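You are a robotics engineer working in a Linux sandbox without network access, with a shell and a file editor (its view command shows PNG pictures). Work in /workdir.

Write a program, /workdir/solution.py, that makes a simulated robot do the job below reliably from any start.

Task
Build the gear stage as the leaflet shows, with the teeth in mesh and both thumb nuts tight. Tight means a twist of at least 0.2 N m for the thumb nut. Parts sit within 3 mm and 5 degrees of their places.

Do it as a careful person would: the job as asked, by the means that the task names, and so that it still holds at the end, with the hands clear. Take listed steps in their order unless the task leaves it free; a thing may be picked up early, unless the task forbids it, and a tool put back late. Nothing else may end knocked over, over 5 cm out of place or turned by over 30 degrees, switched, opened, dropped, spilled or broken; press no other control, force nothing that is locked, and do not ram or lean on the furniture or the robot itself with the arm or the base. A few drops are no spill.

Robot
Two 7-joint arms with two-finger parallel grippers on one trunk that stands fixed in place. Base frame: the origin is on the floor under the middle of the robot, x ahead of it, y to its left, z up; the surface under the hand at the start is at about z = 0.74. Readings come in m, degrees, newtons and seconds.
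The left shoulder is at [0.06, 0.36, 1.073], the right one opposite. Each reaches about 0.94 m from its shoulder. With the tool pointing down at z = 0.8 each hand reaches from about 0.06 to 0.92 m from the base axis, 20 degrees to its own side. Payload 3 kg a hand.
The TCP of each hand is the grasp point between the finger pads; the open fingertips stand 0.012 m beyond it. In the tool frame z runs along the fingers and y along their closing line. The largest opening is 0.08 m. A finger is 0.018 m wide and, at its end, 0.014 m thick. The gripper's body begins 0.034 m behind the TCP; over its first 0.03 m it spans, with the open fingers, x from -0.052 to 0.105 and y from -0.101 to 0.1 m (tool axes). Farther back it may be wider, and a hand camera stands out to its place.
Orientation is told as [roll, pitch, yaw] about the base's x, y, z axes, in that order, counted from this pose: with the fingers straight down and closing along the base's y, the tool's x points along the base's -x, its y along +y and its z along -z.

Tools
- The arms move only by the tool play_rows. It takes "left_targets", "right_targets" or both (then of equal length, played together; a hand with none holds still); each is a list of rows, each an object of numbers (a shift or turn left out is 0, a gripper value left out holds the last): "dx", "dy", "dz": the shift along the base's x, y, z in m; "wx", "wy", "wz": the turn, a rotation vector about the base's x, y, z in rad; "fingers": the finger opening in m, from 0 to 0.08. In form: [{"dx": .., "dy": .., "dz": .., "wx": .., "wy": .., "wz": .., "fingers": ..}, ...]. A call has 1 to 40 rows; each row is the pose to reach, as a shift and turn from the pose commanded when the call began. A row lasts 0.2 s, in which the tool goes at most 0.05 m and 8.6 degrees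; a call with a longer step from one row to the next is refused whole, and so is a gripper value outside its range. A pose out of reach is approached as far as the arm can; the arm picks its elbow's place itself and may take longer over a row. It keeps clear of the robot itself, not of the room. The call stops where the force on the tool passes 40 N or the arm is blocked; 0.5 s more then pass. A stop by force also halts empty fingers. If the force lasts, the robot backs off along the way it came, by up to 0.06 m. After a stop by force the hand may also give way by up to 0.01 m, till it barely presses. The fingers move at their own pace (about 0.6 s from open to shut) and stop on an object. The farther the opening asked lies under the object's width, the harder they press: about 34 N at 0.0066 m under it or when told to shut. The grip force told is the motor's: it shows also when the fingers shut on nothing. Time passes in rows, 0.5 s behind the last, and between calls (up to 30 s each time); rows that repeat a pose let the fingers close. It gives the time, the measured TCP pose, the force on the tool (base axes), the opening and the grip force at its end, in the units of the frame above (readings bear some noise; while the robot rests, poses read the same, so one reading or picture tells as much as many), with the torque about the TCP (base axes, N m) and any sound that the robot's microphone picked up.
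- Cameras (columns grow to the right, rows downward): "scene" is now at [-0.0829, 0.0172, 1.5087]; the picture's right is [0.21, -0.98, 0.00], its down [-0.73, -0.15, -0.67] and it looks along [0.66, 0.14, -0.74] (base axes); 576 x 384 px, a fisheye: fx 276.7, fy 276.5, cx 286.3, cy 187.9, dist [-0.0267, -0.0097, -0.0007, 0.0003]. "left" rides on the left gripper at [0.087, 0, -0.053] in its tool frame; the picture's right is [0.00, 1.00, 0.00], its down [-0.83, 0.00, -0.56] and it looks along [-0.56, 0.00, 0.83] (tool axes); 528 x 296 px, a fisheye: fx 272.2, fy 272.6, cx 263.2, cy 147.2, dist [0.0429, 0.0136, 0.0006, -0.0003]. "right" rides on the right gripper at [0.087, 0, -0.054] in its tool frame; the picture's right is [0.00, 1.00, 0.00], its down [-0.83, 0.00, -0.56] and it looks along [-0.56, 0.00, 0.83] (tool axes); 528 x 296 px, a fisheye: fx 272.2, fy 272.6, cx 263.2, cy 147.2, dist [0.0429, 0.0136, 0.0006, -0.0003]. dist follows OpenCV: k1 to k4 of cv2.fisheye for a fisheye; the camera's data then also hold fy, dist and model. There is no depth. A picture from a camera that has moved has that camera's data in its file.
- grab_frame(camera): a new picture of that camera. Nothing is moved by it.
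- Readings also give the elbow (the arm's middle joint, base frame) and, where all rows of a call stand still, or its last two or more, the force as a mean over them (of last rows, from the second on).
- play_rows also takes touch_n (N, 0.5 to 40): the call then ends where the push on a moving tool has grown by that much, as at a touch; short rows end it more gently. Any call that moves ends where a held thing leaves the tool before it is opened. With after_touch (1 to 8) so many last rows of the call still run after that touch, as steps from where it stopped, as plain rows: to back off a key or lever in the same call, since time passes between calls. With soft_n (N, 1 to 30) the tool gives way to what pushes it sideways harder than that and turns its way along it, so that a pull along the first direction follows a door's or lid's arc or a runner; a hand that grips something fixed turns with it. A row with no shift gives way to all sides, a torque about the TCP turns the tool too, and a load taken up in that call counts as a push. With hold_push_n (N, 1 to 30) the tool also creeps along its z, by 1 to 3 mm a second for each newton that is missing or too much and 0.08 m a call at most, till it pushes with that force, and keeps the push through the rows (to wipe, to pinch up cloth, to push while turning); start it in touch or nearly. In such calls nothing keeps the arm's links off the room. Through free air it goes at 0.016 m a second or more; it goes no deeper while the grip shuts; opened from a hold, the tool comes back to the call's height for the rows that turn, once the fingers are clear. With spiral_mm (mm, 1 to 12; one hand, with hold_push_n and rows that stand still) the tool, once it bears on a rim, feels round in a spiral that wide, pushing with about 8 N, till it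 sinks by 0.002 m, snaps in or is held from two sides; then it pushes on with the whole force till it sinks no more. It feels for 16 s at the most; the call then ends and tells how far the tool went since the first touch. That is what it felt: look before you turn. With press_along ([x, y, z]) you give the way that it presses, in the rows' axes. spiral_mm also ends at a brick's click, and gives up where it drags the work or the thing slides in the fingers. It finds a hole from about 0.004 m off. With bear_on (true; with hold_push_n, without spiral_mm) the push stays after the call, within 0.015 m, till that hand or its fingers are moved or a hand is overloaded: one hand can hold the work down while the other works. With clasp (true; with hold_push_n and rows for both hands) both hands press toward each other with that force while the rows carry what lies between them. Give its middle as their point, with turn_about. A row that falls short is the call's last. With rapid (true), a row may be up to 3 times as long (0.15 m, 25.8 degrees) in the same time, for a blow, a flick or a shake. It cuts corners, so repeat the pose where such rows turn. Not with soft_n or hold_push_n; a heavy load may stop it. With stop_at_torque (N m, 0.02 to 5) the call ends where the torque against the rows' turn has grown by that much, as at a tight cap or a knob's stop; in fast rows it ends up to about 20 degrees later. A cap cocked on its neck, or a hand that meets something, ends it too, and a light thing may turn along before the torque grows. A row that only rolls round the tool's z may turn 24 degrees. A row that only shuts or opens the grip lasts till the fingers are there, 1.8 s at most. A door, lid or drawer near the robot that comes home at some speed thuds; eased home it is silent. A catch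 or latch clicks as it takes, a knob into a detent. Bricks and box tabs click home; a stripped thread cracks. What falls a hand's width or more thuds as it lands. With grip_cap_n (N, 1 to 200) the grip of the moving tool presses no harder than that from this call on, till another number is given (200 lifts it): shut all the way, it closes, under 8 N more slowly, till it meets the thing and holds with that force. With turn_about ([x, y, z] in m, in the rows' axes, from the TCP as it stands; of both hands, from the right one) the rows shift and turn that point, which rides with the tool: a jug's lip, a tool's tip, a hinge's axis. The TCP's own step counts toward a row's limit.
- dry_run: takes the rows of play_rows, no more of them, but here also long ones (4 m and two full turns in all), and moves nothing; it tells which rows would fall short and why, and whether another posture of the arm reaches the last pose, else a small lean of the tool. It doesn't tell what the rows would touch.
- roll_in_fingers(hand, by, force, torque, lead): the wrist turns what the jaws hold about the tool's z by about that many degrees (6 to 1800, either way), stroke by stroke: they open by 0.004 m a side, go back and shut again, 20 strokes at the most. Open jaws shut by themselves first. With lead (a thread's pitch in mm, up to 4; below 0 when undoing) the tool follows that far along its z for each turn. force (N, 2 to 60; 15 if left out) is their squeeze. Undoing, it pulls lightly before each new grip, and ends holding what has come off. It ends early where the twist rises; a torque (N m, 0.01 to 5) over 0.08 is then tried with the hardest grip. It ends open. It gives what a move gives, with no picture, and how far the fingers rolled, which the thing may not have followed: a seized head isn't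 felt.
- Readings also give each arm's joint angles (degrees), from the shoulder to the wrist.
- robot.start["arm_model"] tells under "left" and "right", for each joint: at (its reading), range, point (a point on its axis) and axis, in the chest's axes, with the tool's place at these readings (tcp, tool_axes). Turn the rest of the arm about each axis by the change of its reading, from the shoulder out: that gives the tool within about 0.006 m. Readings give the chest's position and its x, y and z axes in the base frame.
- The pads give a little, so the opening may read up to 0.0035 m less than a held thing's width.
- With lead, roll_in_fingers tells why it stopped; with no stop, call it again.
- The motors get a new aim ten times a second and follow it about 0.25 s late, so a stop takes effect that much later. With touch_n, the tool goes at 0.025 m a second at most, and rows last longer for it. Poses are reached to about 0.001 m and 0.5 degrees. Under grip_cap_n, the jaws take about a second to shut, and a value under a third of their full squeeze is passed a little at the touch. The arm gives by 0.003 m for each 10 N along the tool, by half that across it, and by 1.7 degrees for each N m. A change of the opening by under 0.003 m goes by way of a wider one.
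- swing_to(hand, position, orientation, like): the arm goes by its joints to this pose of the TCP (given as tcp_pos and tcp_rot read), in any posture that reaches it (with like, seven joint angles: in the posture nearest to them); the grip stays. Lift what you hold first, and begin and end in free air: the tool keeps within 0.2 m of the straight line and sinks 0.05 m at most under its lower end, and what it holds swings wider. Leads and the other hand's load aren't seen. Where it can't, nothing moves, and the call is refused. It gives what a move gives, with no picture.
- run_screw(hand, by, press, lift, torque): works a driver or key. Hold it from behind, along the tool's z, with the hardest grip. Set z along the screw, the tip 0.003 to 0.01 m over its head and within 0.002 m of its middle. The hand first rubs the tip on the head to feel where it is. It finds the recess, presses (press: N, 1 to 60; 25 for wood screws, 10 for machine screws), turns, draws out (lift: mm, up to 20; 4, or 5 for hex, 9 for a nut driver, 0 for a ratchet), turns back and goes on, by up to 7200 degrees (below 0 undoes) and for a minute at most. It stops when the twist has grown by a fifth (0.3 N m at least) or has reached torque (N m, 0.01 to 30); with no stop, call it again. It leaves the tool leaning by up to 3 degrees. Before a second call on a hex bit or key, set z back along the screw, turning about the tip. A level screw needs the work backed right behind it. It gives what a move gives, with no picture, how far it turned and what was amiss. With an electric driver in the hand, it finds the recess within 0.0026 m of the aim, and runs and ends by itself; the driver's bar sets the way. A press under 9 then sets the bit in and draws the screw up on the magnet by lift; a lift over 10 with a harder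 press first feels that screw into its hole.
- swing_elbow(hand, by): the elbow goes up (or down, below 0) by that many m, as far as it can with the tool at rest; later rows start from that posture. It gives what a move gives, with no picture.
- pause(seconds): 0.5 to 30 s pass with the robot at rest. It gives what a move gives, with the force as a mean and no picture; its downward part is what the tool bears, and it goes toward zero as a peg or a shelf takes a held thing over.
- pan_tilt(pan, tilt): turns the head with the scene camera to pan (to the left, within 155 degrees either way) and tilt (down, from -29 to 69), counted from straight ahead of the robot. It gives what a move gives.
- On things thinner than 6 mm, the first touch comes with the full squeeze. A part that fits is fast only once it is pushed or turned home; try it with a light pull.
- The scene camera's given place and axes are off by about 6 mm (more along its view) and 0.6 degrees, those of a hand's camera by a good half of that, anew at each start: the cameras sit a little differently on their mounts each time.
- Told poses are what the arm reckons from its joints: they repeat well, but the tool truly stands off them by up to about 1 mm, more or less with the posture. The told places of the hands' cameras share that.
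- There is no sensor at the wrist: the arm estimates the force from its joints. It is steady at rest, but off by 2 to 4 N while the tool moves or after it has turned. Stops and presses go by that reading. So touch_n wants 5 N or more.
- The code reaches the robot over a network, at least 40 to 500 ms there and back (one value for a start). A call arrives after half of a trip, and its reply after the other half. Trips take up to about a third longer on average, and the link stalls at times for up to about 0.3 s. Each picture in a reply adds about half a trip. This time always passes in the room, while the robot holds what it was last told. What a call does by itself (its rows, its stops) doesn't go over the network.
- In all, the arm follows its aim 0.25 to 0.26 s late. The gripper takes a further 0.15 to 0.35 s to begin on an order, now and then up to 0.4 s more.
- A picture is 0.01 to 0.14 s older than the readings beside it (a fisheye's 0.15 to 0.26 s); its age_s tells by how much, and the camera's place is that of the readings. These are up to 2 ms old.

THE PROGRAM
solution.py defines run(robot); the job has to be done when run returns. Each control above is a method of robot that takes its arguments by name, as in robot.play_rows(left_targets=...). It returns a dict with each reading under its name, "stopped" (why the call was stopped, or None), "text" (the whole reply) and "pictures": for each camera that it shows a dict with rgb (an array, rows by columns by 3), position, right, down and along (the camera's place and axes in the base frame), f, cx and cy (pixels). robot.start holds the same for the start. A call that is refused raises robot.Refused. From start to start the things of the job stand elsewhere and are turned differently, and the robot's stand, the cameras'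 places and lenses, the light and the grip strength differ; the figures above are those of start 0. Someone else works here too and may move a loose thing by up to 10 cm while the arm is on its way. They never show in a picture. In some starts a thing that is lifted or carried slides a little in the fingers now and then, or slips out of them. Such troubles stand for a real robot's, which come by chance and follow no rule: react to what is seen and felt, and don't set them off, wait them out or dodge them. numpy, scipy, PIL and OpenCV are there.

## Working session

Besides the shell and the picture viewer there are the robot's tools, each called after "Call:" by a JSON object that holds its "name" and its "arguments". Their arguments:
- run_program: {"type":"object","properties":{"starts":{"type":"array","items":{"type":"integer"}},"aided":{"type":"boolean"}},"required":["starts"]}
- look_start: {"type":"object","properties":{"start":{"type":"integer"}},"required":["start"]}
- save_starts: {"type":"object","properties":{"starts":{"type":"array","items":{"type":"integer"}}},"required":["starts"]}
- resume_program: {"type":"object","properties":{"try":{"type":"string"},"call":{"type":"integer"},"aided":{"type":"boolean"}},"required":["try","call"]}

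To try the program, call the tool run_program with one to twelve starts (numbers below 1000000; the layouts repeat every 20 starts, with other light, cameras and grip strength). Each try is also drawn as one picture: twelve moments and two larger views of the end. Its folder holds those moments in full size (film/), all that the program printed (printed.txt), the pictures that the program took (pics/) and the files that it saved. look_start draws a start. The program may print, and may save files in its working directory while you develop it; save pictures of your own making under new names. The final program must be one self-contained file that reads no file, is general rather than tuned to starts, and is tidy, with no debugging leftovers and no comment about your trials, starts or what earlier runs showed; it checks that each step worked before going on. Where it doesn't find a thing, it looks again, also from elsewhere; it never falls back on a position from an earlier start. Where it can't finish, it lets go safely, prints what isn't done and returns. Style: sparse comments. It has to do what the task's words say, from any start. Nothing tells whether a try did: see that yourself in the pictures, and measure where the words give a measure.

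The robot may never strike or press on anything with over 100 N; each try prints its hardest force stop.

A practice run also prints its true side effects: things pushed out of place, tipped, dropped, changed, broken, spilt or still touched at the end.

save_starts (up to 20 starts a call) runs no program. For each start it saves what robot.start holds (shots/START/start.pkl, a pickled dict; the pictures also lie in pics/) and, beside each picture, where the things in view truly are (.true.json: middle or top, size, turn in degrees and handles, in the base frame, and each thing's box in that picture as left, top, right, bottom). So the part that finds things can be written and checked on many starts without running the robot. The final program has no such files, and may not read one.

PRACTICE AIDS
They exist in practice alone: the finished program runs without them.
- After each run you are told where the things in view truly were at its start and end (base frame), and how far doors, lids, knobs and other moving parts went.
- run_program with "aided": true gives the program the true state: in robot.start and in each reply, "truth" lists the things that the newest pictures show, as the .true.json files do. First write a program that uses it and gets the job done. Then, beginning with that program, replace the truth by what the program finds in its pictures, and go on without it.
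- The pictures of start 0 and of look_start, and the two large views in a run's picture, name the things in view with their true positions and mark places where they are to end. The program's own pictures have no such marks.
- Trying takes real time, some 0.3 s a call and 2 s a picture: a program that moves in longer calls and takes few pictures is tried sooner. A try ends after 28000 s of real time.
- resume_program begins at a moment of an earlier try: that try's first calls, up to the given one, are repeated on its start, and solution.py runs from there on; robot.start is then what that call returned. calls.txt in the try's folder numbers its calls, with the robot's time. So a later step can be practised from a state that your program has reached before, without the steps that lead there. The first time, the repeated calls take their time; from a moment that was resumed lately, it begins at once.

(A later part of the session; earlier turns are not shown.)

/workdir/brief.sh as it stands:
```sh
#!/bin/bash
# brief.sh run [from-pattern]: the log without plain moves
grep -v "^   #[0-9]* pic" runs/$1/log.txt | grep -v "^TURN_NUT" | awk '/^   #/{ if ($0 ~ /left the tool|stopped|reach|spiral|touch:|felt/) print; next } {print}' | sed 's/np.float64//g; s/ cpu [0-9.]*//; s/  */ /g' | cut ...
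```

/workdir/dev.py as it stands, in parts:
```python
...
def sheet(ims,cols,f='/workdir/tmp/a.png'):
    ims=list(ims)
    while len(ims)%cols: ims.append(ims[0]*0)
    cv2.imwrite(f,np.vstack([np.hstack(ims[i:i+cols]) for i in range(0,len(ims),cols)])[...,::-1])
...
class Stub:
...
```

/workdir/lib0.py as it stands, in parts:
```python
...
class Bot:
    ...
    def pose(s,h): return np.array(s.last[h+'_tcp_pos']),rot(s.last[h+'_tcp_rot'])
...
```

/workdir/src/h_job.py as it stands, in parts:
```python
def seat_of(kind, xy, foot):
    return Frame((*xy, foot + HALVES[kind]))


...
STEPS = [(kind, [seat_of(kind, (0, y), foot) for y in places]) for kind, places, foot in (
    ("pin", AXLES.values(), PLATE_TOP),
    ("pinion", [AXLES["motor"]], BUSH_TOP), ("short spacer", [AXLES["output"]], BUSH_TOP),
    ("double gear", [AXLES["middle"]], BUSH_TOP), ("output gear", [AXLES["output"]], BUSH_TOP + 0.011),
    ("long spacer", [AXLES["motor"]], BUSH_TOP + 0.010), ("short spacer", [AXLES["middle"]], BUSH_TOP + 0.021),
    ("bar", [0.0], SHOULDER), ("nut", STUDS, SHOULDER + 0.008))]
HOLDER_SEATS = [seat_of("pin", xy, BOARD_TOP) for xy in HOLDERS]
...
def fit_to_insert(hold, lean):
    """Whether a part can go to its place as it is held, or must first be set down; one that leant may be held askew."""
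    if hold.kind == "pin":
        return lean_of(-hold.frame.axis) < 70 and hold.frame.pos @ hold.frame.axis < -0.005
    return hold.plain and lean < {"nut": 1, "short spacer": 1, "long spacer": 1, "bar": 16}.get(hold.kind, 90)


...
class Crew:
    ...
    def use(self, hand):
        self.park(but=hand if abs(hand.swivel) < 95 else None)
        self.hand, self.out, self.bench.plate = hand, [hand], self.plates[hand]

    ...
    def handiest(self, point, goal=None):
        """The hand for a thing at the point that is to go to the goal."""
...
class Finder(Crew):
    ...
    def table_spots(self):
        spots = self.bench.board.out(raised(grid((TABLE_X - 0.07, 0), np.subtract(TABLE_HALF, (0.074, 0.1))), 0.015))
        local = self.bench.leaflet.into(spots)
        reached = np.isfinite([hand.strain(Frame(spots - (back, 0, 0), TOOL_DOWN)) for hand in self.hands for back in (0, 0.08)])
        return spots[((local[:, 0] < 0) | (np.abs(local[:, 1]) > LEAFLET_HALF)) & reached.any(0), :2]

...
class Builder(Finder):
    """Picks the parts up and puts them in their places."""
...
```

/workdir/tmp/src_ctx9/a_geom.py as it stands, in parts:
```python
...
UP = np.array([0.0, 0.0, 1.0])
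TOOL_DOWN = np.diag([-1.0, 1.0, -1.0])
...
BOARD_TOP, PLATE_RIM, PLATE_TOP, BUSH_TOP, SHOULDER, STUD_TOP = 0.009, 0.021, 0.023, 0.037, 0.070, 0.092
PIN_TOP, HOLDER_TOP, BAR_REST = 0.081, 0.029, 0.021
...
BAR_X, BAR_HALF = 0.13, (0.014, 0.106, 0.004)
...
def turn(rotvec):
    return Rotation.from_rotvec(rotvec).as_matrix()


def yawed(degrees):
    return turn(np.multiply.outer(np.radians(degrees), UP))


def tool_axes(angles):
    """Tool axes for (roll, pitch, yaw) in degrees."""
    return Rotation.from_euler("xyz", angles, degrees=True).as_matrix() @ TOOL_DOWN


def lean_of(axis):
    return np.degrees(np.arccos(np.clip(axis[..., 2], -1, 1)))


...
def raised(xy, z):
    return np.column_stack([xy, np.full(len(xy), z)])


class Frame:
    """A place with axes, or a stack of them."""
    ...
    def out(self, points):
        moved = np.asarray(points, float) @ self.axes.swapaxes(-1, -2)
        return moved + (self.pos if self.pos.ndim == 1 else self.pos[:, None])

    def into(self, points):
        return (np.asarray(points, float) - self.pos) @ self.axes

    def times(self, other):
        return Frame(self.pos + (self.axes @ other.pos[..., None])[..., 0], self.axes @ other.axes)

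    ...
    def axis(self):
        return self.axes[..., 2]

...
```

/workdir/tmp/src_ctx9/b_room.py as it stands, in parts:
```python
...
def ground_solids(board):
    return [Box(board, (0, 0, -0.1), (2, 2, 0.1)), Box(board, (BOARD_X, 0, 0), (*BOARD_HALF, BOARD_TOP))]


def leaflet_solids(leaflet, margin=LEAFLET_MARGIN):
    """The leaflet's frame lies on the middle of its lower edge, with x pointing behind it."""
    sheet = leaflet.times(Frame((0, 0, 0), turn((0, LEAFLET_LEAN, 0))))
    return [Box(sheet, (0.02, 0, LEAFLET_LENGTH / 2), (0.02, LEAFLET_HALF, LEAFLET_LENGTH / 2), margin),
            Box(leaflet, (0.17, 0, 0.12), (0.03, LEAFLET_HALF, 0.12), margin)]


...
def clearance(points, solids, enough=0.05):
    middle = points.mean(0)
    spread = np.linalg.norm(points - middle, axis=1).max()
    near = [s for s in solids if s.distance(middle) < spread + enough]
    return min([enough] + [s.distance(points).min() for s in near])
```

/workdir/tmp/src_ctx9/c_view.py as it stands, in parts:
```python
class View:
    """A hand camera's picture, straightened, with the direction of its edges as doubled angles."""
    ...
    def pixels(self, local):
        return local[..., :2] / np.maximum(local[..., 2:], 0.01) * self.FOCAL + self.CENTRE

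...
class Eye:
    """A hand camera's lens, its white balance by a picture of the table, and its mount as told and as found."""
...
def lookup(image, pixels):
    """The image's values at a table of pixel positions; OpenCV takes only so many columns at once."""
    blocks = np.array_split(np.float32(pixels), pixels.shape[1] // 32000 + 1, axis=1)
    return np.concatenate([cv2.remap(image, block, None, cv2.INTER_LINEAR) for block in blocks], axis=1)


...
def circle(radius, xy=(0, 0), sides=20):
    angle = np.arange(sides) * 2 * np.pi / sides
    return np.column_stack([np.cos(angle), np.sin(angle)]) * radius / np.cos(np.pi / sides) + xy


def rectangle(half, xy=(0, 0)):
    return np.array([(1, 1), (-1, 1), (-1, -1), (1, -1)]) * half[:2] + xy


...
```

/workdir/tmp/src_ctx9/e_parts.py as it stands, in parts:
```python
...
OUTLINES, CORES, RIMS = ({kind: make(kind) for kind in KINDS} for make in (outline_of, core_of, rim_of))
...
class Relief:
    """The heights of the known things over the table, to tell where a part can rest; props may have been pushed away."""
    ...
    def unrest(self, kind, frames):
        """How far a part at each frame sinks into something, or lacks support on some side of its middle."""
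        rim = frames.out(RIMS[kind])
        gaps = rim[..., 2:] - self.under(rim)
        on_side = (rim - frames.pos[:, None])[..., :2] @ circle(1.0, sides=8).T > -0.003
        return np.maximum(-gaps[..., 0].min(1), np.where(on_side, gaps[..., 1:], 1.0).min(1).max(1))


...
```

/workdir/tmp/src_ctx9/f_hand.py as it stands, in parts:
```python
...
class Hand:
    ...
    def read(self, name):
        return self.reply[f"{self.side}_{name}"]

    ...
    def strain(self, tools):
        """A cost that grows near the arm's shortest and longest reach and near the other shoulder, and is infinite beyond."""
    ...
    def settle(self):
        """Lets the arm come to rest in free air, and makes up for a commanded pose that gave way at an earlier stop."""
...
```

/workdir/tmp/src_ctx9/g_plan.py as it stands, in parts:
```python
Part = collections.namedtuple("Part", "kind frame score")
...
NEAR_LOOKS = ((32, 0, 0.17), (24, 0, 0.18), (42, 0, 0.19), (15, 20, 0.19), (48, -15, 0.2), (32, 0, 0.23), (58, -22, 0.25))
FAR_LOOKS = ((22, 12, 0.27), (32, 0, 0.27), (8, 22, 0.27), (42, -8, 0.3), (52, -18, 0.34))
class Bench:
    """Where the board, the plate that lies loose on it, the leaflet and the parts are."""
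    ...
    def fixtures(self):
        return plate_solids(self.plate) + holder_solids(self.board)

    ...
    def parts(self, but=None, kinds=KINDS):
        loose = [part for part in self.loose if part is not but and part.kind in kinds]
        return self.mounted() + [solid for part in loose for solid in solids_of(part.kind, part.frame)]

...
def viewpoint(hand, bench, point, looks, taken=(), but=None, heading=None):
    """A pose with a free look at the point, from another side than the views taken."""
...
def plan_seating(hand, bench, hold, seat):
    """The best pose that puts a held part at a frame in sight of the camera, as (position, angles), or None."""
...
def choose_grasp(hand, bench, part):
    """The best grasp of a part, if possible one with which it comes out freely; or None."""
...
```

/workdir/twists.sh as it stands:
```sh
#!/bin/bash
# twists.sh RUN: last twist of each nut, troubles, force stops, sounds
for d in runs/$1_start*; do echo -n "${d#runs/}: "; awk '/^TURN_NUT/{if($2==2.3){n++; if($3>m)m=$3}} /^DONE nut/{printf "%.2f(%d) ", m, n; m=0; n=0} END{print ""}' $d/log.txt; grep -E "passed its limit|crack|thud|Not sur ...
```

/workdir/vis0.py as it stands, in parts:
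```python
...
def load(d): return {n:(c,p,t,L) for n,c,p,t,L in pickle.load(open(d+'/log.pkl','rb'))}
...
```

```bash
cd /workdir; ./twists.sh 036; ./brief.sh 036_start121 170 | grep -B12 -A14 "TROUBLE output gear"; grep -B10 -A3 "passed its limit" runs/036_start118/log.txt | cut -c1-200; grep -E "SCAN long|long spacer" runs/036_start120/log.txt | tail -6 | cut -c1-150
```

```text
036_start118: 0.25(2) 0.24(3) 
   #442 t825 r  [0.5028, -0.0678, 0.8344] [0.3, -0.1, 108.7] 0.025 [0.8, 0.8, -1.8] q3 26.3 ez 1.335 stopped in row 4 (right hand): the force on the tool passed its limit at 40 N (the readings are fro
036_start119: 0.26(5) 0.33(8) 
036_start120: 0.29(8) 0.37(1) 
036_start121: 0.28(6) 0.22(1) 
036_start122: 0.26(1) 0.28(5) 
036_start123: 0.24(1) 0.37(4) 
CHOOSE_GRASP left double gear 0.0183 True [0. 0. 0.013] 0.046 [0.5279 0.3352 0.7635] [ -0. -0. -135.]
FIT_HELD double gear 0.2694 [0.2709 0. 0.1955] tip 0.1 
KIT 0.5383 0.4903 [-0.1638 -0.4095 0. ] 0.0904
 #164 t270 l {'touch_n': 8} [0.4046, -0.0806, 0.8005] [0.0, 0.0, -119.7] 0.0307 [-0.5, -1.0, 1.8] q3 21.4 ez 1.3051 stopped in row 19 (left hand): the force on the tool c
FIT_STANDING double gear 1 0.3549 [0.0466 0.5386 0.3045] 
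DONE double gear
ATTEMPT output gear t 273.6
SCAN output gear 
 output gear 0.42 [ 0.3102 -0.3749 0.7576] lean 17 
FIT_STANDING output gear 1 0.4559 [-0.3581 0.3258 0.5965] 
CHOOSE_GRASP left output gear 0.984 True [0. 0. 0.013] 0.037 [ 0.3065 -0.3748 0.77 ] [ 0. -16.9096 -1.2114]
 #177 t294 l [0.3062, -0.3743, 0.8403] [-0.2, -16.9, -1.0] 0.0223 [-0.1, 0.8, 0.6] q3 30.8 ez 1.1691 left hand out of reach, approached as far as the arm can: row 5 (row 
TROUBLE output gear the way was not free (out of reach)
 #178 t296 l [0.3062, -0.3741, 0.8541] [0.0, -17.0, -1.2] 0.0223 [2.1, -1.1, 0.5] q3 61.9 ez 1.1299 left hand out of reach, approached as far as the arm can: row 2 (row 2
LOCATE 1.3348 [ 0.4042 -0.0803 0.74 ] -0.0311
FIND_PLATE [ 0.4047 -0.0803 0.74 ] -0.1196
ATTEMPT output gear t 342.1
SCAN output gear 
 output gear 0.52 [ 0.416 -0.2812 0.7595] lean 0 
FIT_STANDING output gear 1 0.5473 [-0.063 -0.3078 0.2074] 
CHOOSE_GRASP right output gear 0.0456 True [0. 0. 0.013] 0.037 [ 0.416 -0.2812 0.7725] [-0. 0. 45.]
FIT_HELD output gear 0.2391 [0.0555 0. 0.0188] tip 0.1 
KIT 0.5583 0.5297 [-0.0049 0.4499 0. ] -0.0589
 #216 t370 r {'touch_n': 8} [0.4046, -0.1218, 0.8112] [-0.2, 0.1, 60.0] 0.0221 [-1.1, 0.4, 1.6] q3 -7.6 ez 1.3651 stopped in row 15 (right hand): the force on the tool ch
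FIT_STANDING output gear 1 0.3838 [-0.4479 0.0061 0.0657] 
DONE output gear
ATTEMPT long spacer t 372.4
   #434 t810 r  [0.5045, -0.0677, 0.8339] [0.1, 0.1, -8.8] 0.0254 [-3.0, 1.8, -1.2] q3 5.1 ez 1.339 
   #435 t811 r  [0.5045, -0.0677, 0.8339] [0.0, 0.1, -8.9] 0.0365 [-4.0, 0.7, -1.5] q3 5.1 ez 1.339 
TURN_NUT 175 -0.03 cpu 0.0
   #436 t814 r  [0.5042, -0.0669, 0.8346] [-0.1, 0.2, 166.5] 0.0365 [1.0, 0.9, -0.8] q3 36.4 ez 1.3279 
   #437 t815 r {'grip_cap_n': 28} [0.5045, -0.0679, 0.8341] [-0.1, 0.0, 166.1] 0.0252 [-0.6, 0.0, 0.0] q3 36.3 ez 1.3279 
   #438 t818 r  [0.5045, -0.068, 0.8334] [0.0, -0.1, -8.8] 0.0252 [-4.9, -0.8, -0.5] q3 4.8 ez 1.3389 
   #439 t819 r  [0.5046, -0.068, 0.8335] [0.0, -0.1, -8.8] 0.0372 [-4.2, -0.3, -0.8] q3 4.8 ez 1.3389 
TURN_NUT 175 -0.01 cpu 0.0
   #440 t822 r  [0.5045, -0.0679, 0.8342] [0.2, 0.2, 166.5] 0.0372 [1.0, -0.5, -1.9] q3 36.2 ez 1.3281 
   #441 t823 r {'grip_cap_n': 28} [0.5043, -0.068, 0.8343] [0.2, 0.2, 166.0] 0.0247 [-1.1, -2.6, 2.2] q3 36.1 ez 1.3281 
   #442 t825 r  [0.5028, -0.0678, 0.8344] [0.3, -0.1, 108.7] 0.025 [0.8, 0.8, -1.8] q3 26.3 ez 1.335 stopped in row 4 (right hand): the force on the tool passed its limit at 40 N (the readings are fro
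   #443 t826 r  [0.5028, -0.0679, 0.8344] [0.0, -0.5, 108.6] 0.037 [-0.6, 0.3, -2.4] q3 26.4 ez 1.335 
TURN_NUT 175 0.0 cpu 0.0
   #444 t828 r {'grip_cap_n': 28} [0.5028, -0.0679, 0.8344] [0.0, -0.5, 108.6] 0.025 [1.3, 1.3, -1.7] q3 26.4 ez 1.335 
      long spacer 0.61 [0.506  0.1518 0.76  ] lean 0  cpu 0.5
FIT_STANDING long spacer 1 0.5429 [ 0.2126 -0.0605 -1.1074]  cpu 0.0
CHOOSE_GRASP left long spacer 0.0271 True [0.     0.     0.0065] 0.032 [0.506  0.1518 0.7665] [   0.    0. -165.] cpu 0.1
FIT_HELD long spacer 0.3077 [-0.1049  0.      0.6713] tip 0.1  cpu 0.1
FIT_STANDING long spacer 1 0.1963 [-0.0625 -0.6353 -2.712 ]  cpu 0.1
DONE long spacer
```

```bash
cd /workdir && cat > tmp/layouts.py <<'EOF'
import json,glob,numpy as np,collections
import matplotlib; matplotlib.use('Agg')
EOF
python3 -c "import matplotlib" 2>&1; cat > tmp/layouts.py <<'EOF'
import json,glob,numpy as np,collections,cv2
R=collections.defaultdict(list); K=[]
for k in range(20):
    T={}
    for f in glob.glob(f'shots/{k}/pics/*.true.json'):
        J=json.load(open(f)); J=J if isinstance(J,list) else J.get('things',J)
        for t in J: T[(t['name'],tuple(t['centre']))]=t
    T=list(T.values()); p=[t for t in T if t['name']=='gear plate'][0]['centre']
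    lf=[t for t in T if 'leaflet' in t['name']]
    K.append((k,p[:2],(np.round(np.subtract(lf[0]['centre'][:2],p[:2]),3).tolist(),lf[0]['yaw']) if lf else None))
    for t in T:
        if t['name'] in('brass pinion','double gear','output gear','short spacer','long spacer','thumb nut'):
            R[t['name']].append((*np.subtract(t['centre'][:2],p[:2]),t['centre'][2],t['tilt'],*t['centre'][:2]))
for k in K: print(k)
im=np.full((600,1100,3),255,np.uint8)
def px(x,y): return (int(550-y*1000),int(350-x*1000))
cv2.rectangle(im,px(.19,.32),px(-.09,-.32),(0,0,0)); cv2.rectangle(im,px(.042,.108),px(-.042,-.108),(0,0,0)); cv2.rectangle(im,px(.144,.106),px(.116,-.106),(0,0,0))
for y in(.17,.22,.27): cv2.circle(im,px(.135,y),12,(0,0,0))
col={'brass pinion':((0,170,220),16),'double gear':((120,120,120),30),'output gear':((255,0,0),30),'short spacer':((0,0,0),9),'long spacer':((0,160,0),9),'thumb nut':((0,0,255),13)}
for n,v in R.items():
    v=np.array(v); print(n,len(v),'x',v[:,0].min().round(3),v[:,0].max().round(3),'y',v[:,1].min().round(3),v[:,1].max().round(3),'abs x',v[:,4].min(),v[:,4].max(),'abs y',v[:,5].min(),v[:,5].max(),'tilts',sorted(v[v[:,3]>2,3]))
    for x,y,z,t,*_ in v: cv2.circle(im,px(x,y),col[n][1],col[n][0],3 if t>2 else 1)
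cv2.imwrite('tmp/a.png',im)
EOF
python3 tmp/layouts.py
```

```text
Traceback (most recent call last):
  File "<string>", line 1, in <module>
    import matplotlib
ModuleNotFoundError: No module named 'matplotlib'
(0, [0.405, -0.03], ([0.332, 0.011], -90.0))
(1, [0.405, -0.08], ([0.334, 0.035], -87.0))
(2, [0.555, 0.02], None)
(3, [0.455, -0.13], ([0.344, -0.045], -87.0))
(4, [0.405, -0.08], ([0.32, -0.122], -88.0))
(5, [0.405, 0.02], ([0.353, -0.006], -78.0))
(6, [0.455, -0.13], ([0.366, -0.003], -83.0))
(7, [0.455, 0.02], ([0.343, -0.071], -85.0))
(8, [0.505, -0.08], ([0.37, -0.061], -98.0))
(9, [0.405, 0.02], ([0.37, -0.041], -99.0))
(10, [0.405, -0.08], ([0.354, 0.002], -89.0))
(11, [0.555, 0.02], None)
(12, [0.405, 0.02], ([0.367, -0.052], -84.0))
(13, [0.505, -0.08], ([0.347, -0.097], -91.0))
(14, [0.405, -0.03], ([0.372, 0.044], -106.0))
(15, [0.405, -0.08], ([0.369, -0.041], -91.0))
(16, [0.505, 0.12], None)
(17, [0.455, 0.02], None)
(18, [0.505, 0.02], ([0.345, -0.109], -91.0))
(19, [0.555, -0.13], None)
brass pinion 20 x -0.116 0.286 y -0.175 0.367 abs x 0.29 0.748 abs y -0.244 0.387 tilts [np.float64(25.0), np.float64(34.0), np.float64(35.0)]
double gear 20 x -0.107 0.304 y 0.031 0.415 abs x 0.298 0.709 abs y 0.051 0.425 tilts [np.float64(10.0), np.float64(10.0), np.float64(11.0), np.float64(14.0), np.float64(14.0), np.float64(15.0), np.float64(15.0), np.float64(17.0), np.float64(17.0)]
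output gear 20 x -0.109 0.172 y -0.394 0.013 abs x 0.3 0.679 abs y -0.474 0.133 tilts [np.float64(11.0), np.float64(11.0), np.float64(11.0), np.float64(12.0), np.float64(15.0), np.float64(15.0), np.float64(17.0)]
short spacer 40 x -0.13 0.24 y -0.374 0.16 abs x 0.275 0.765 abs y -0.405 0.18 tilts [np.float64(90.0)]
long spacer 20 x -0.13 0.222 y -0.144 0.352 abs x 0.275 0.765 abs y -0.124 0.356 tilts [np.float64(90.0), np.float64(90.0)]
thumb nut 40 x -0.127 0.2 y -0.365 0.102 abs x 0.281 0.741 abs y -0.415 0.122 tilts [np.float64(12.0), np.float64(13.0), np.float64(13.0), np.float64(13.0), np.float64(51.0), np.float64(51.0), np.float64(53.0), np.float64(90.0)]
```

View /workdir/tmp/a.png

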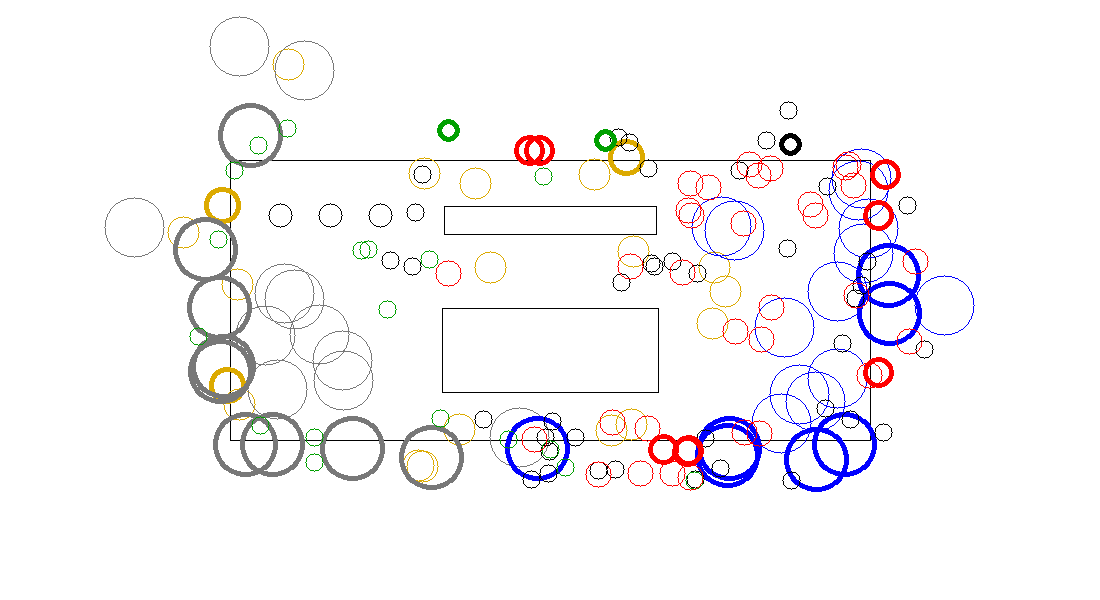

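```bash
cd /workdir && ls *.py tmp/*.py | tr '\n' ' '; echo; sed -n 40,200p dev.py; cat drops.py; cat shots/0/pics/000_scene.true.json | head -c 700
```

```text
calall.py collect.py d_back.py d_bar.py d_flip.py d_offset.py d_pins.py d_slide.py d_tight.py dev.py devhook.py droppins.py drops.py evalbar.py evalclose.py evalfalse.py evalflip.py evalfollow.py evalheld.py evalpins.py evalpins2.py evalplan.py evalrefit.py evalseat.py evalseated.py evalshove.py evalsurvey.py lib0.py mkparts.py mont.py nut1.py pecks.py platefit.py probe.py probe2.py sheet.py showclose.py showpins.py solution.py tmp/layouts.py tmp/t.py tmp/t1.py tmp/t2.py tmp/t3.py tmp/t4.py tmp/v.py vis0.py 
    cv2.imwrite(f,np.vstack([np.hstack(ims[i:i+cols]) for i in range(0,len(ims),cols)])[...,::-1])
def label(im,t): return cv2.putText(im,t,(3,14),0,0.45,(255,255,0),1,cv2.LINE_AA)
def ortho(v,frame,z,x0,x1,y0,y1,res):
    xs=np.arange(x1,x0,-res); ys=np.arange(y1,y0,-res)
    X=np.stack(np.broadcast_arrays(xs[:,None],ys[None,:],z),-1)
    uv=np.float32(v.pixels(v.camera.into(frame.out(X))))
    return cv2.remap(v.image,uv,None,cv2.INTER_CUBIC), lookup(v.field(0),uv)[...,3]
def gridded(im,x0,x1,y0,y1,res,step=0.01):
    o=im.copy()
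    for x in np.arange(np.ceil(x0/step),np.floor(x1/step)+1):
        r=int(round((x1-x*step)/res)); cv2.line(o,(0,r),(im.shape[1],r),(0,255,0),1); cv2.putText(im,'%d'%round(x*step*1e3),(2,r-2),0,0.4,(255,255,0))
    for y in np.arange(np.ceil(y0/step),np.floor(y1/step)+1):
        c=int(round((y1-y*step)/res)); cv2.line(o,(c,0),(c,im.shape[0]),(0,255,0),1); cv2.putText(im,'%d'%round(y*step*1e3),(c+2,12),0,0.4,(255,255,0))
    return cv2.addWeighted(im,.8,o,.2,0)
def true_frame(t,kit=None):
    return Frame(t['centre'],yawed(t['yaw']))
def scenery(G,kit,pins=False):
    return fixture_solids(kit)+ground_solids(kit)[1:]+solids_of('bar',Frame(kit.out([BAR_X,0,0.025])))+[Cylinder(kit,xy,0.005,0,0.067) for xy in HOLDERS]
def tilt_of(kind,f):
    a=float(lean_of(f.axis)); return a if 'gear' in kind or kind=='nut' else min(a,180-a)
def heldframe(v):
    if v.name.startswith('heldpin'): kind,dz='pin',0.024
    else: kind=' '.join(v.name.split()[1:-1]); dz=float(v.name.split()[-1])
    return NAMES.get(kind,kind),Frame((0,0,dz),TOOL_DOWN)
class Run:
    def __init__(s,d):
        s.P,M=pickle.load(open('/workdir/runs/'+d+'/log.pkl','rb')); s.eyes={}; s.plates={}
        for n,side,p,t,r in s.P[:2]: s.eyes[side]=Eye(p)
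        for side,m in zip(('right','left'),list(M.values())[-2:]): s.eyes[side].mount=Frame(*m[:2]); s.plates[side]=Frame(*m[2:])
        import re
        l=[l for l in open('/workdir/runs/'+d+'/log.txt') if l.startswith('LOCATE')][1]; v=[float(x) for x in re.findall(r'-?\d+\.\d*',l)]
        s.leaf=Frame(v[1:4],yawed(v[4]))
    def view(s,i):
        n,side,p,t,r=s.P[i]; v=View(p,s.eyes[side],r[side+'_tcp_pos'],r[side+'_opening']); v.name,v.side,v.truth,v.r=n,side,t,r; return v
    def bench(s,side,n):
        b=Bench(s.plates[side],s.leaf); b.built=[(k,seat) for k,seats in STEPS for seat in seats][:n]; return b
class Stub:
    def __init__(s,k): s.start=pickle.load(open('/workdir/shots/%d/start.pkl'%(k%20),'rb'))
def finder(R,k,side,n):
    F=Builder(Stub(k)); F.bench=R.bench(side,n); F.hand=F.hands[side=='right']; F.plates={h:R.plates[h.side] for h in F.hands}; return F
def loose_from_truth(truth,skip=()):
    out=[]
    for t in truth:
        kind=NAMES.get(t['name'],t['name'])
        if kind in KINDS and kind not in skip: out.append(Part(kind,Frame(t['centre'],yawed(t['yaw']+90) if kind=='bar' else np.eye(3)),1.0))
    return out
def ptx(p,truth):
    T=[t for t in truth if NAMES.get(t['name'],t['name'])==p.kind]; t=min(T,key=lambda t:np.linalg.norm(t['centre']-p.frame.pos)) if T else None
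    e=(p.frame.pos-t['centre'])*1e3 if t else np.full(3,99.)
    return '%.2f %s lean %.0f %s'%(p.score,np.round(p.frame.pos,3).tolist(),lean_of(p.frame.axis),'TRUE %s tilt %s'%(np.round(e,1),t['tilt']) if np.linalg.norm(e)<15 else 'false')
def samples(pattern='*'):
    import re
    for d in sorted(glob.glob('/workdir/runs/%s/log.txt'%pattern)):
        S=[l for l in open(d) if l.startswith('SAMPLE')]
        if S:
            name=d.split('/')[-2]; R=Run(name)
            for l in S:
                m=re.match(r'SAMPLE (\d+) (\d+) (.*)',l); yield R,int(name.split('start')[1]),int(m.group(1)),int(m.group(2)),eval(m.group(3))

RNG, BUILDER = np.random.default_rng(), []
_init = Builder.__init__
def init(s, robot): _init(s, robot); BUILDER.append(s)
Builder.__init__ = init
_travel = Crew.travel
def travel(s, pos, angles, fingers=None):
    hold, hand = s.hold, s.hand
    if not (hold and hold.plain and DROP.get(hold.kind, 0) > 0 and RNG.random() < CHANCE): return _travel(s, pos, angles, fingers)
    DROP[hold.kind] -= 1
    corners = route(hand, s.bench, (np.array(pos, float), np.array(angles, float)), s.skin())
    hand.go(*corners[0], step=0.02); s.check_hold()
    poses = [corners[0]] + [p for a, b in zip(corners, corners[1:]) for p in between(a, b, SPACING(), 8)] + [corners[-1]] * 3
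    k = RNG.integers(0, min(len(poses) - 2, 18)); start, rows = tool_axes(hand.angles), []
    for i, (p, a) in enumerate(poses[:k + 3]):
        spin = Rotation.from_matrix(tool_axes(a) @ start.T).as_rotvec()
        rows.append(dict(zip(("dx", "dy", "dz", "wx", "wy", "wz"), map(float, (*(p - hand.pos), *spin))), fingers=hold.width + 0.012 if i >= k else 0.0))
    hand.reply = s.robot.play_rows(**{hand.side + '_targets': rows}); hand.resync(); hand.grip(0.0)
    log('DROP', hold.kind, 'at kit', s.bench.plate.into(poses[min(k + 1, len(poses) - 1)][0])); print('(drop %s)' % hold.kind)
    s.check_hold()
    raise Trouble('still held')
Crew.travel = travel
{"time_s": 0.0, "things": [{"name": "axle pin", "centre": [0.54, 0.14, 0.778], "size": [0.01, 0.01, 0.058], "yaw": -90.0, "tilt": 0, "foot_top_z": [0.749, 0.807]}, {"name": "axle pin", "centre": [0.54, 0.19, 0.778], "size": [0.01, 0.01, 0.058], "yaw": -90.0, "tilt": 0, "foot_top_z": [0.749, 0.807]}, {"name": "axle pin", "centre": [0.54, 0.24, 0.778], "size": [0.01, 0.01, 0.058], "yaw": -90.0, "tilt": 0, "foot_top_z": [0.749, 0.807]}, {"name": "brass pinion", "centre": [0.351, 0.28, 0.754], "size": [0.032, 0.031, 0.01], "yaw": 139.0, "tilt": 0, "foot_top_z": [0.749, 0.759], "box": [227, 228, 236, 237]}, {"name": "double gear", "centre": [0.421, 0.201, 0.759], "size": [0.059, 0.059, 0.021], "y
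```

```bash
cd /workdir && cat > tmp/mc.py <<'EOF'
from dev import *
seed0,n=int(sys.argv[1]),int(sys.argv[2])
def rest(kind,xy,relief,rng):
    if rng.random()<0.08 and kind in('short spacer','long spacer','nut'):
        axes=turn(UP*rng.uniform(0,6.28))@turn((0,np.pi/2,0)); f=Frame([[*xy,0.8]],[axes]); relief.settle(kind,f); return f[0]
    leans=[0]+list(range(2,60,2)); turns=[(l,b) for l in leans for b in range(0,360,15)]
    axes=Rotation.from_euler('yz',turns,degrees=True).as_matrix()
    f=Frame(np.tile([*xy,0.8],(len(axes),1)),axes); relief.settle(kind,f)
    ok=relief.unrest(kind,f)<0.0012
    if not ok.any(): return None
    return f[np.where(ok,f.pos[:,2]+1e-5*lean_of(f.axis),9).argmin()]
RANGE={'pinion':(-.22,.40),'double gear':(0.0,.43),'output gear':(-.43,.05),'short spacer':(-.41,.2),'long spacer':(-.18,.39),'nut':(-.41,.15)}
for seed in range(seed0,seed0+n):
    rng=np.random.default_rng(seed); F=Builder(Stub(0))
    kit=Frame((rng.choice([.405,.405,.455,.505,.555]),rng.choice([-.18,-.13,-.08,-.03,.02,.07,.12]),.74))
    A=yawed(rng.uniform(-18,18)); leaf=Frame(kit.pos+(rng.uniform(.32,.38),rng.uniform(-.13,.08),0)-0.0965*A[:,0],A)
    B=F.bench=Bench(kit,leaf); F.plates=dict.fromkeys(F.hands,kit); F.hand=F.hands[0]
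    B.loose=[Part('pin',kit.times(s),1.) for s in HOLDER_SEATS]+[Part('bar',kit.times(seat_of('bar',(BAR_X,0),BAR_REST)),1.)]
    relief=Relief(kit,ground_solids(kit)[1:])
    for kind in('double gear','output gear','pinion','short spacer','short spacer','long spacer','nut','nut'):
        while True:
            xy=kit.pos[:2]+(rng.uniform(-.135,.31),rng.uniform(*RANGE[kind]))
            if not .27<xy[0]<.78 or abs(xy[1])>.49: continue
            f=rest(kind,xy,relief,rng)
            if f is None: continue
            rim=f.out(RIMS[kind])
            if clearance(rim,B.fixtures()+B.parts())>.010 and clearance(rim,leaflet_solids(leaf,0))>.03 and leaf.into(f.pos)[0]<.03: break
        B.loose.append(Part(kind,f,1.))
    spots=F.table_spots(); notes=[]
    eye=Eye(F.robot.start['pictures']['left']); cams=[]
    for hand in F.hands:
        for p in kit.out(raised(np.multiply([(-0.04, 0.3), (0.2, 0.3), (0.2, 0.09), (-0.04, 0.09)], (1, hand.sign)),BOARD_TOP)):
            try: pos,ang=viewpoint(hand,Bench(kit,leaf),p,FAR_LOOKS,heading=0); hand.angles=ang; cams.append(Frame(pos,tool_axes(ang)).times(eye.told))
            except Trouble as t: notes.append('overview: %s'%t)
    v=View(F.robot.start['pictures']['left'],eye,(0,0,0),0.08)
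    for part in B.loose[4:]:
        seen=sum(lookup(np.uint8(v.open),v.pixels(c.into(part.frame.pos))[None,None]).any() and np.linalg.norm(c.pos-part.frame.pos)<.42 for c in cams)
        if seen<1 or np.linalg.norm(spots-part.frame.pos[:2],axis=1).min()>.005: notes.append('UNSEEN %s rel %s views %d'%(part.kind,kit.into(part.frame.pos),seen))
    for kind,seats in STEPS:
        for seat in seats:
            part=next(p for p in B.loose if p.kind==kind); first=F.handiest(part.frame.pos,kit.out(seat.pos)); res=[]
            for hand in sorted(F.hands,key=lambda h:h is not first):
                try: viewpoint(hand,B,part.frame.pos,NEAR_LOOKS,but=part)
                except Trouble: res.append('nolook'); continue
                g=choose_grasp(hand,B,part)
                if not g: res.append('nograsp'); continue
                if fit_to_insert(g.hold,lean_of(part.frame.axis)):
                    keep=B.loose; B.loose=[p for p in keep if p is not part]; ok=plan_seating(hand,B,g.hold,kit.times(seat)); B.loose=keep
                    if ok is None: res.append('noseat'); continue
                res.append('ok %.1f'%g.cost); F.hand=hand; break
            if not res[-1].startswith('ok') or len(res)>1 or g.cost>2.5:
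                notes.append('%s%s abs %s rel %s leaf %s lean %.0f %s %s'%('' if res[-1].startswith('ok') else 'FAIL ',kind,np.round(part.frame.pos[:2],3).tolist(),np.round(kit.into(part.frame.pos)[:2],3).tolist(),np.round(leaf.into(part.frame.pos)[:2],3).tolist(),lean_of(part.frame.axis),first.side,res))
            B.loose=[p for p in B.loose if p is not part]; B.built.append((kind,seat))
    for x in notes: print(seed,kit.pos[:2],x,flush=True)
print('done',seed0,n)
EOF
(time PYTHONPATH=$PYTHONPATH:. timeout 550 python3 tmp/mc.py 0 100 > tmp/mc0.txt 2>&1) 2>&1 | grep real & PYTHONPATH=$PYTHONPATH:. timeout 550 python3 tmp/mc.py 100 100 > tmp/mc1.txt 2>&1; wait; cat tmp/mc0.txt tmp/mc1.txt | cut -c1-190 | head -90
```

```text
real	7m36.801s
3 [ 0.56 -0.18] short spacer abs [0.63, -0.118] rel [0.075, 0.062] leaf [-0.204, 0.02] lean 90 right ['ok 2.7']
11 [ 0.41 -0.18] UNSEEN nut rel [-0.12 -0.3   0.01] views 2
24 [ 0.41 -0.08] FAIL short spacer abs [0.589, -0.263] rel [0.184, -0.183] leaf [-0.065, -0.17] lean 90 right ['nograsp', 'nograsp']
27 [0.41 0.02] FAIL long spacer abs [0.425, 0.353] rel [0.02, 0.333] leaf [-0.255, 0.356] lean 90 left ['nograsp', 'nograsp']
38 [ 0.41 -0.03] UNSEEN output gear rel [-0.07 -0.39  0.01] views 2
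42 [0.41 0.07] UNSEEN double gear rel [-0.09  0.42  0.01] views 1
48 [ 0.41 -0.08] UNSEEN output gear rel [-0.09 -0.39  0.01] views 2
49 [ 0.41 -0.08] UNSEEN output gear rel [-0.13 -0.36  0.01] views 2
54 [ 0.41 -0.13] UNSEEN nut rel [-0.09 -0.29  0.01] views 2
61 [ 0.46 -0.08] UNSEEN double gear rel [0.06 0.43 0.01] views 0
61 [ 0.46 -0.08] UNSEEN short spacer rel [-0.12 -0.34  0.01] views 2
94 [ 0.41 -0.13] UNSEEN nut rel [-0.08 -0.33  0.01] views 2
done 0 100
106 [0.46 0.12] UNSEEN double gear rel [-0.13  0.3   0.01] views 2
110 [0.46 0.12] nut abs [0.465, -0.167] rel [0.01, -0.287] leaf [-0.258, -0.26] lean 90 left ['ok 2.9']
118 [0.41 0.12] UNSEEN double gear rel [-0.1   0.35  0.01] views 2
120 [0.41 0.07] UNSEEN pinion rel [-0.08  0.35  0.01] views 2
141 [0.41 0.07] FAIL bar abs [0.535, 0.07] rel [0.13, 0.0] leaf [-0.056, 0.146] lean 0 right ['nograsp', 'nograsp']
174 [0.41 0.12] UNSEEN pinion rel [-0.12  0.3   0.01] views 2
177 [ 0.51 -0.03] FAIL long spacer abs [0.708, -0.142] rel [0.203, -0.112] leaf [-0.044, -0.112] lean 90 right ['nograsp', 'nograsp']
188 [ 0.46 -0.18] UNSEEN output gear rel [-0.13 -0.3   0.01] views 2
done 100 100
```

```bash
cd /workdir && python3 - <<'EOF'
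s=open('tmp/mc.py').read()
a=s.index("    rng=np.random.default_rng(seed)"); b=s.index("    spots=F.table_spots()")
body=s[a:b]
lib=s[:s.index("for seed in range")].replace("seed0,n=int(sys.argv[1]),int(sys.argv[2])\n","")+"def layout(seed):\n"+body+"    return F,B,kit,leaf\n"
open('tmp/mclib.py','w').write(lib)
open('tmp/mc.py','w').write("from mclib import *\nseed0,n=int(sys.argv[1]),int(sys.argv[2])\nfor seed in range(seed0,seed0+n):\n    F,B,kit,leaf=layout(seed)\n"+s[b:])
EOF
cat > tmp/t5.py <<'EOF'
from mclib import *
for seed,kind in((24,'short spacer'),(27,'long spacer'),(177,'long spacer'),(141,'bar')):
    F,B,kit,leaf=layout(seed)
    print(seed,'leaf corners rel',kit.into(leaf.out([(0,.21,0),(0,-.21,0)]))[:,:2].round(3).tolist())
    for p in B.loose:
        if p.kind==kind and (lean_of(p.frame.axis)>80 or kind=='bar'):
            print('  ',kind,kit.into(p.frame.pos).round(4).tolist(),'axis',p.frame.axis.round(2),'unrest',B.relief(kind,p).unrest(kind,p.frame[None]).round(4).tolist(),'others',[(q.kind,(q.frame.pos-p.frame.pos)[:2].round(3).tolist()) for q in B.loose if q is not p and np.linalg.norm(q.frame.pos-p.frame.pos)<.09])
for seed in(11,38,42,48,49,54,61,94,106,118,120,174,188):
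    F,B,kit,leaf=layout(seed); spots=F.table_spots()
    for p in B.loose[4:]:
        if np.linalg.norm(spots-p.frame.pos[:2],axis=1).min()>.005:
            h=F.handiest(p.frame.pos,kit.pos); g=choose_grasp(h,B,p)
            print(seed,p.kind,p.frame.pos.round(3).tolist(),'lean %.0f'%lean_of(p.frame.axis),h.side,'own %.3f'%np.linalg.norm((p.frame.pos-h.shoulder)[:2]),g and (round(g.cost,2),g.hold.plain,g.pose[1].round()))
EOF
PYTHONPATH=$PYTHONPATH:.:tmp python3 tmp/t5.py
```

```text
24 leaf corners rel [[0.271, 0.192], [0.246, -0.228]]
   short spacer [0.1835, -0.1834, 0.0183] axis [-0.22 -0.98  0.  ] unrest [0.0] others [('output gear', [-0.002, -0.05])]
27 leaf corners rel [[0.256, 0.158], [0.207, -0.259]]
   long spacer [0.0202, 0.333, 0.0106] axis [ 0.61 -0.79  0.  ] unrest [0.0013] others []
177 leaf corners rel [[0.284, 0.203], [0.235, -0.214]]
   long spacer [0.2033, -0.1118, 0.0093] axis [ 0.74 -0.68  0.  ] unrest [0.0] others []
141 leaf corners rel [[0.164, 0.078], [0.293, -0.321]]
   bar [0.13, 0.0, 0.025] axis [0. 0. 1.] unrest [0.0] others []
11 nut [0.285, -0.478, 0.748] lean 0 right own 0.254 (np.float64(0.46), False, array([ 0., 45.,  0.]))
38 output gear [0.33, -0.425, 0.75] lean 0 right own 0.278 (np.float64(0.91), False, array([ 0., 22., -0.]))
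42 double gear [0.312, 0.49, 0.75] lean 0 left own 0.283 (np.float64(0.91), False, array([ 0., 22.,  0.]))
48 output gear [0.317, -0.469, 0.75] lean 0 right own 0.279 (np.float64(0.91), False, array([ 0., 22.,  0.]))
49 output gear [0.278, -0.442, 0.75] lean 0 right own 0.233 (np.float64(0.95), False, array([ 0., 45., 15.]))
54 nut [0.311, -0.421, 0.752] lean 42 right own 0.259 (np.float64(1.43), False, array([ 0., 18., -0.]))
61 short spacer [0.33, -0.418, 0.745] lean 0 right own 0.277 (np.float64(0.85), False, array([ 0., 22.,  0.]))
94 nut [0.32, -0.457, 0.752] lean 32 right own 0.278 (np.float64(0.77), True, array([  0., -32.,  75.]))
106 double gear [0.322, 0.42, 0.75] lean 0 left own 0.269 (np.float64(0.92), False, array([ 0., 30., -0.]))
118 double gear [0.303, 0.465, 0.75] lean 0 left own 0.264 (np.float64(0.92), False, array([ 0., 30., -0.]))
120 pinion [0.321, 0.418, 0.745] lean 0 left own 0.268 (np.float64(0.96), False, array([  0.,  30., -30.]))
174 pinion [0.285, 0.416, 0.745] lean 0 left own 0.232 (np.float64(1.25), False, array([ 0., 38., 45.]))
188 output gear [0.322, -0.481, 0.75] lean 0 right own 0.289 (np.float64(0.91), False, array([ 0., 22.,  0.]))
```

```bash
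cd /workdir && python3 - <<'EOF'
p='src/h_job.py'
s=open(p).read()
old="""        reached = np.isfinite([hand.strain(Frame(spots - (back, 0, 0), TOOL_DOWN)) for hand in self.hands for back in (0, 0.08)])
"""
new="""        leans = tool_axes([(0, pitch, 0) for pitch in (0, -22, 45)])
        reached = np.isfinite([hand.strain(Frame(spots, axes)) for hand in self.hands for axes in leans])
"""
assert old in s
open(p,'w').write(s.replace(old,new))
EOF
cat > tmp/t6.py <<'EOF'
from mclib import *
ims=[]
for kx,ky in((.405,-.08),(.405,.12),(.555,-.13),(.505,.02)):
    F=Builder(Stub(0)); kit=Frame((kx,ky,.74)); leaf=Frame(kit.pos+(.26,-.03,0)); B=F.bench=Bench(kit,leaf)
    eye=Eye(F.robot.start['pictures']['left']); v=View(F.robot.start['pictures']['left'],eye,(0,0,0),0.08)
    spots=F.table_spots(); pts=raised(spots,.75); cnt=[]
    for heading in(0,-60,50):
        n=np.zeros(len(pts))
        for hand in F.hands:
            for p in kit.out(raised(np.multiply([(-0.04, 0.3), (0.2, 0.3), (0.2, 0.09), (-0.04, 0.09)], (1, hand.sign)),BOARD_TOP)):
                try: pos,ang=viewpoint(hand,B,p,FAR_LOOKS,heading=heading*hand.sign); hand.angles=ang
                except Trouble as t: continue
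                c=Frame(pos,tool_axes(ang)).times(eye.told)
                n+=(lookup(np.uint8(v.open),v.pixels(c.into(pts))[None])[0]>0)&(np.linalg.norm(c.pos-pts,axis=1)<.42)
        cnt.append(n)
    im=np.full((340,640,3),255,np.uint8)
    def px(x,y): return (int(320-y*480),int(190-x*480))
    for s,a,b,c in zip(kit.into(pts),*cnt):
        col=(0,200,0) if a>1 else (150,230,150) if a else (0,220,255) if b+c else (0,0,255)
        cv2.circle(im,px(*s[:2]),1,col,-1)
    cv2.rectangle(im,px(.19,.32),px(-.09,-.32),(0,0,0)); cv2.rectangle(im,px(.31,.43),px(-.135,-.43),(255,0,0)); ims.append(im[...,::-1])
sheet(ims,2)
EOF
PYTHONPATH=$PYTHONPATH:.:tmp python3 tmp/t6.py
```

```text
(no output)
```

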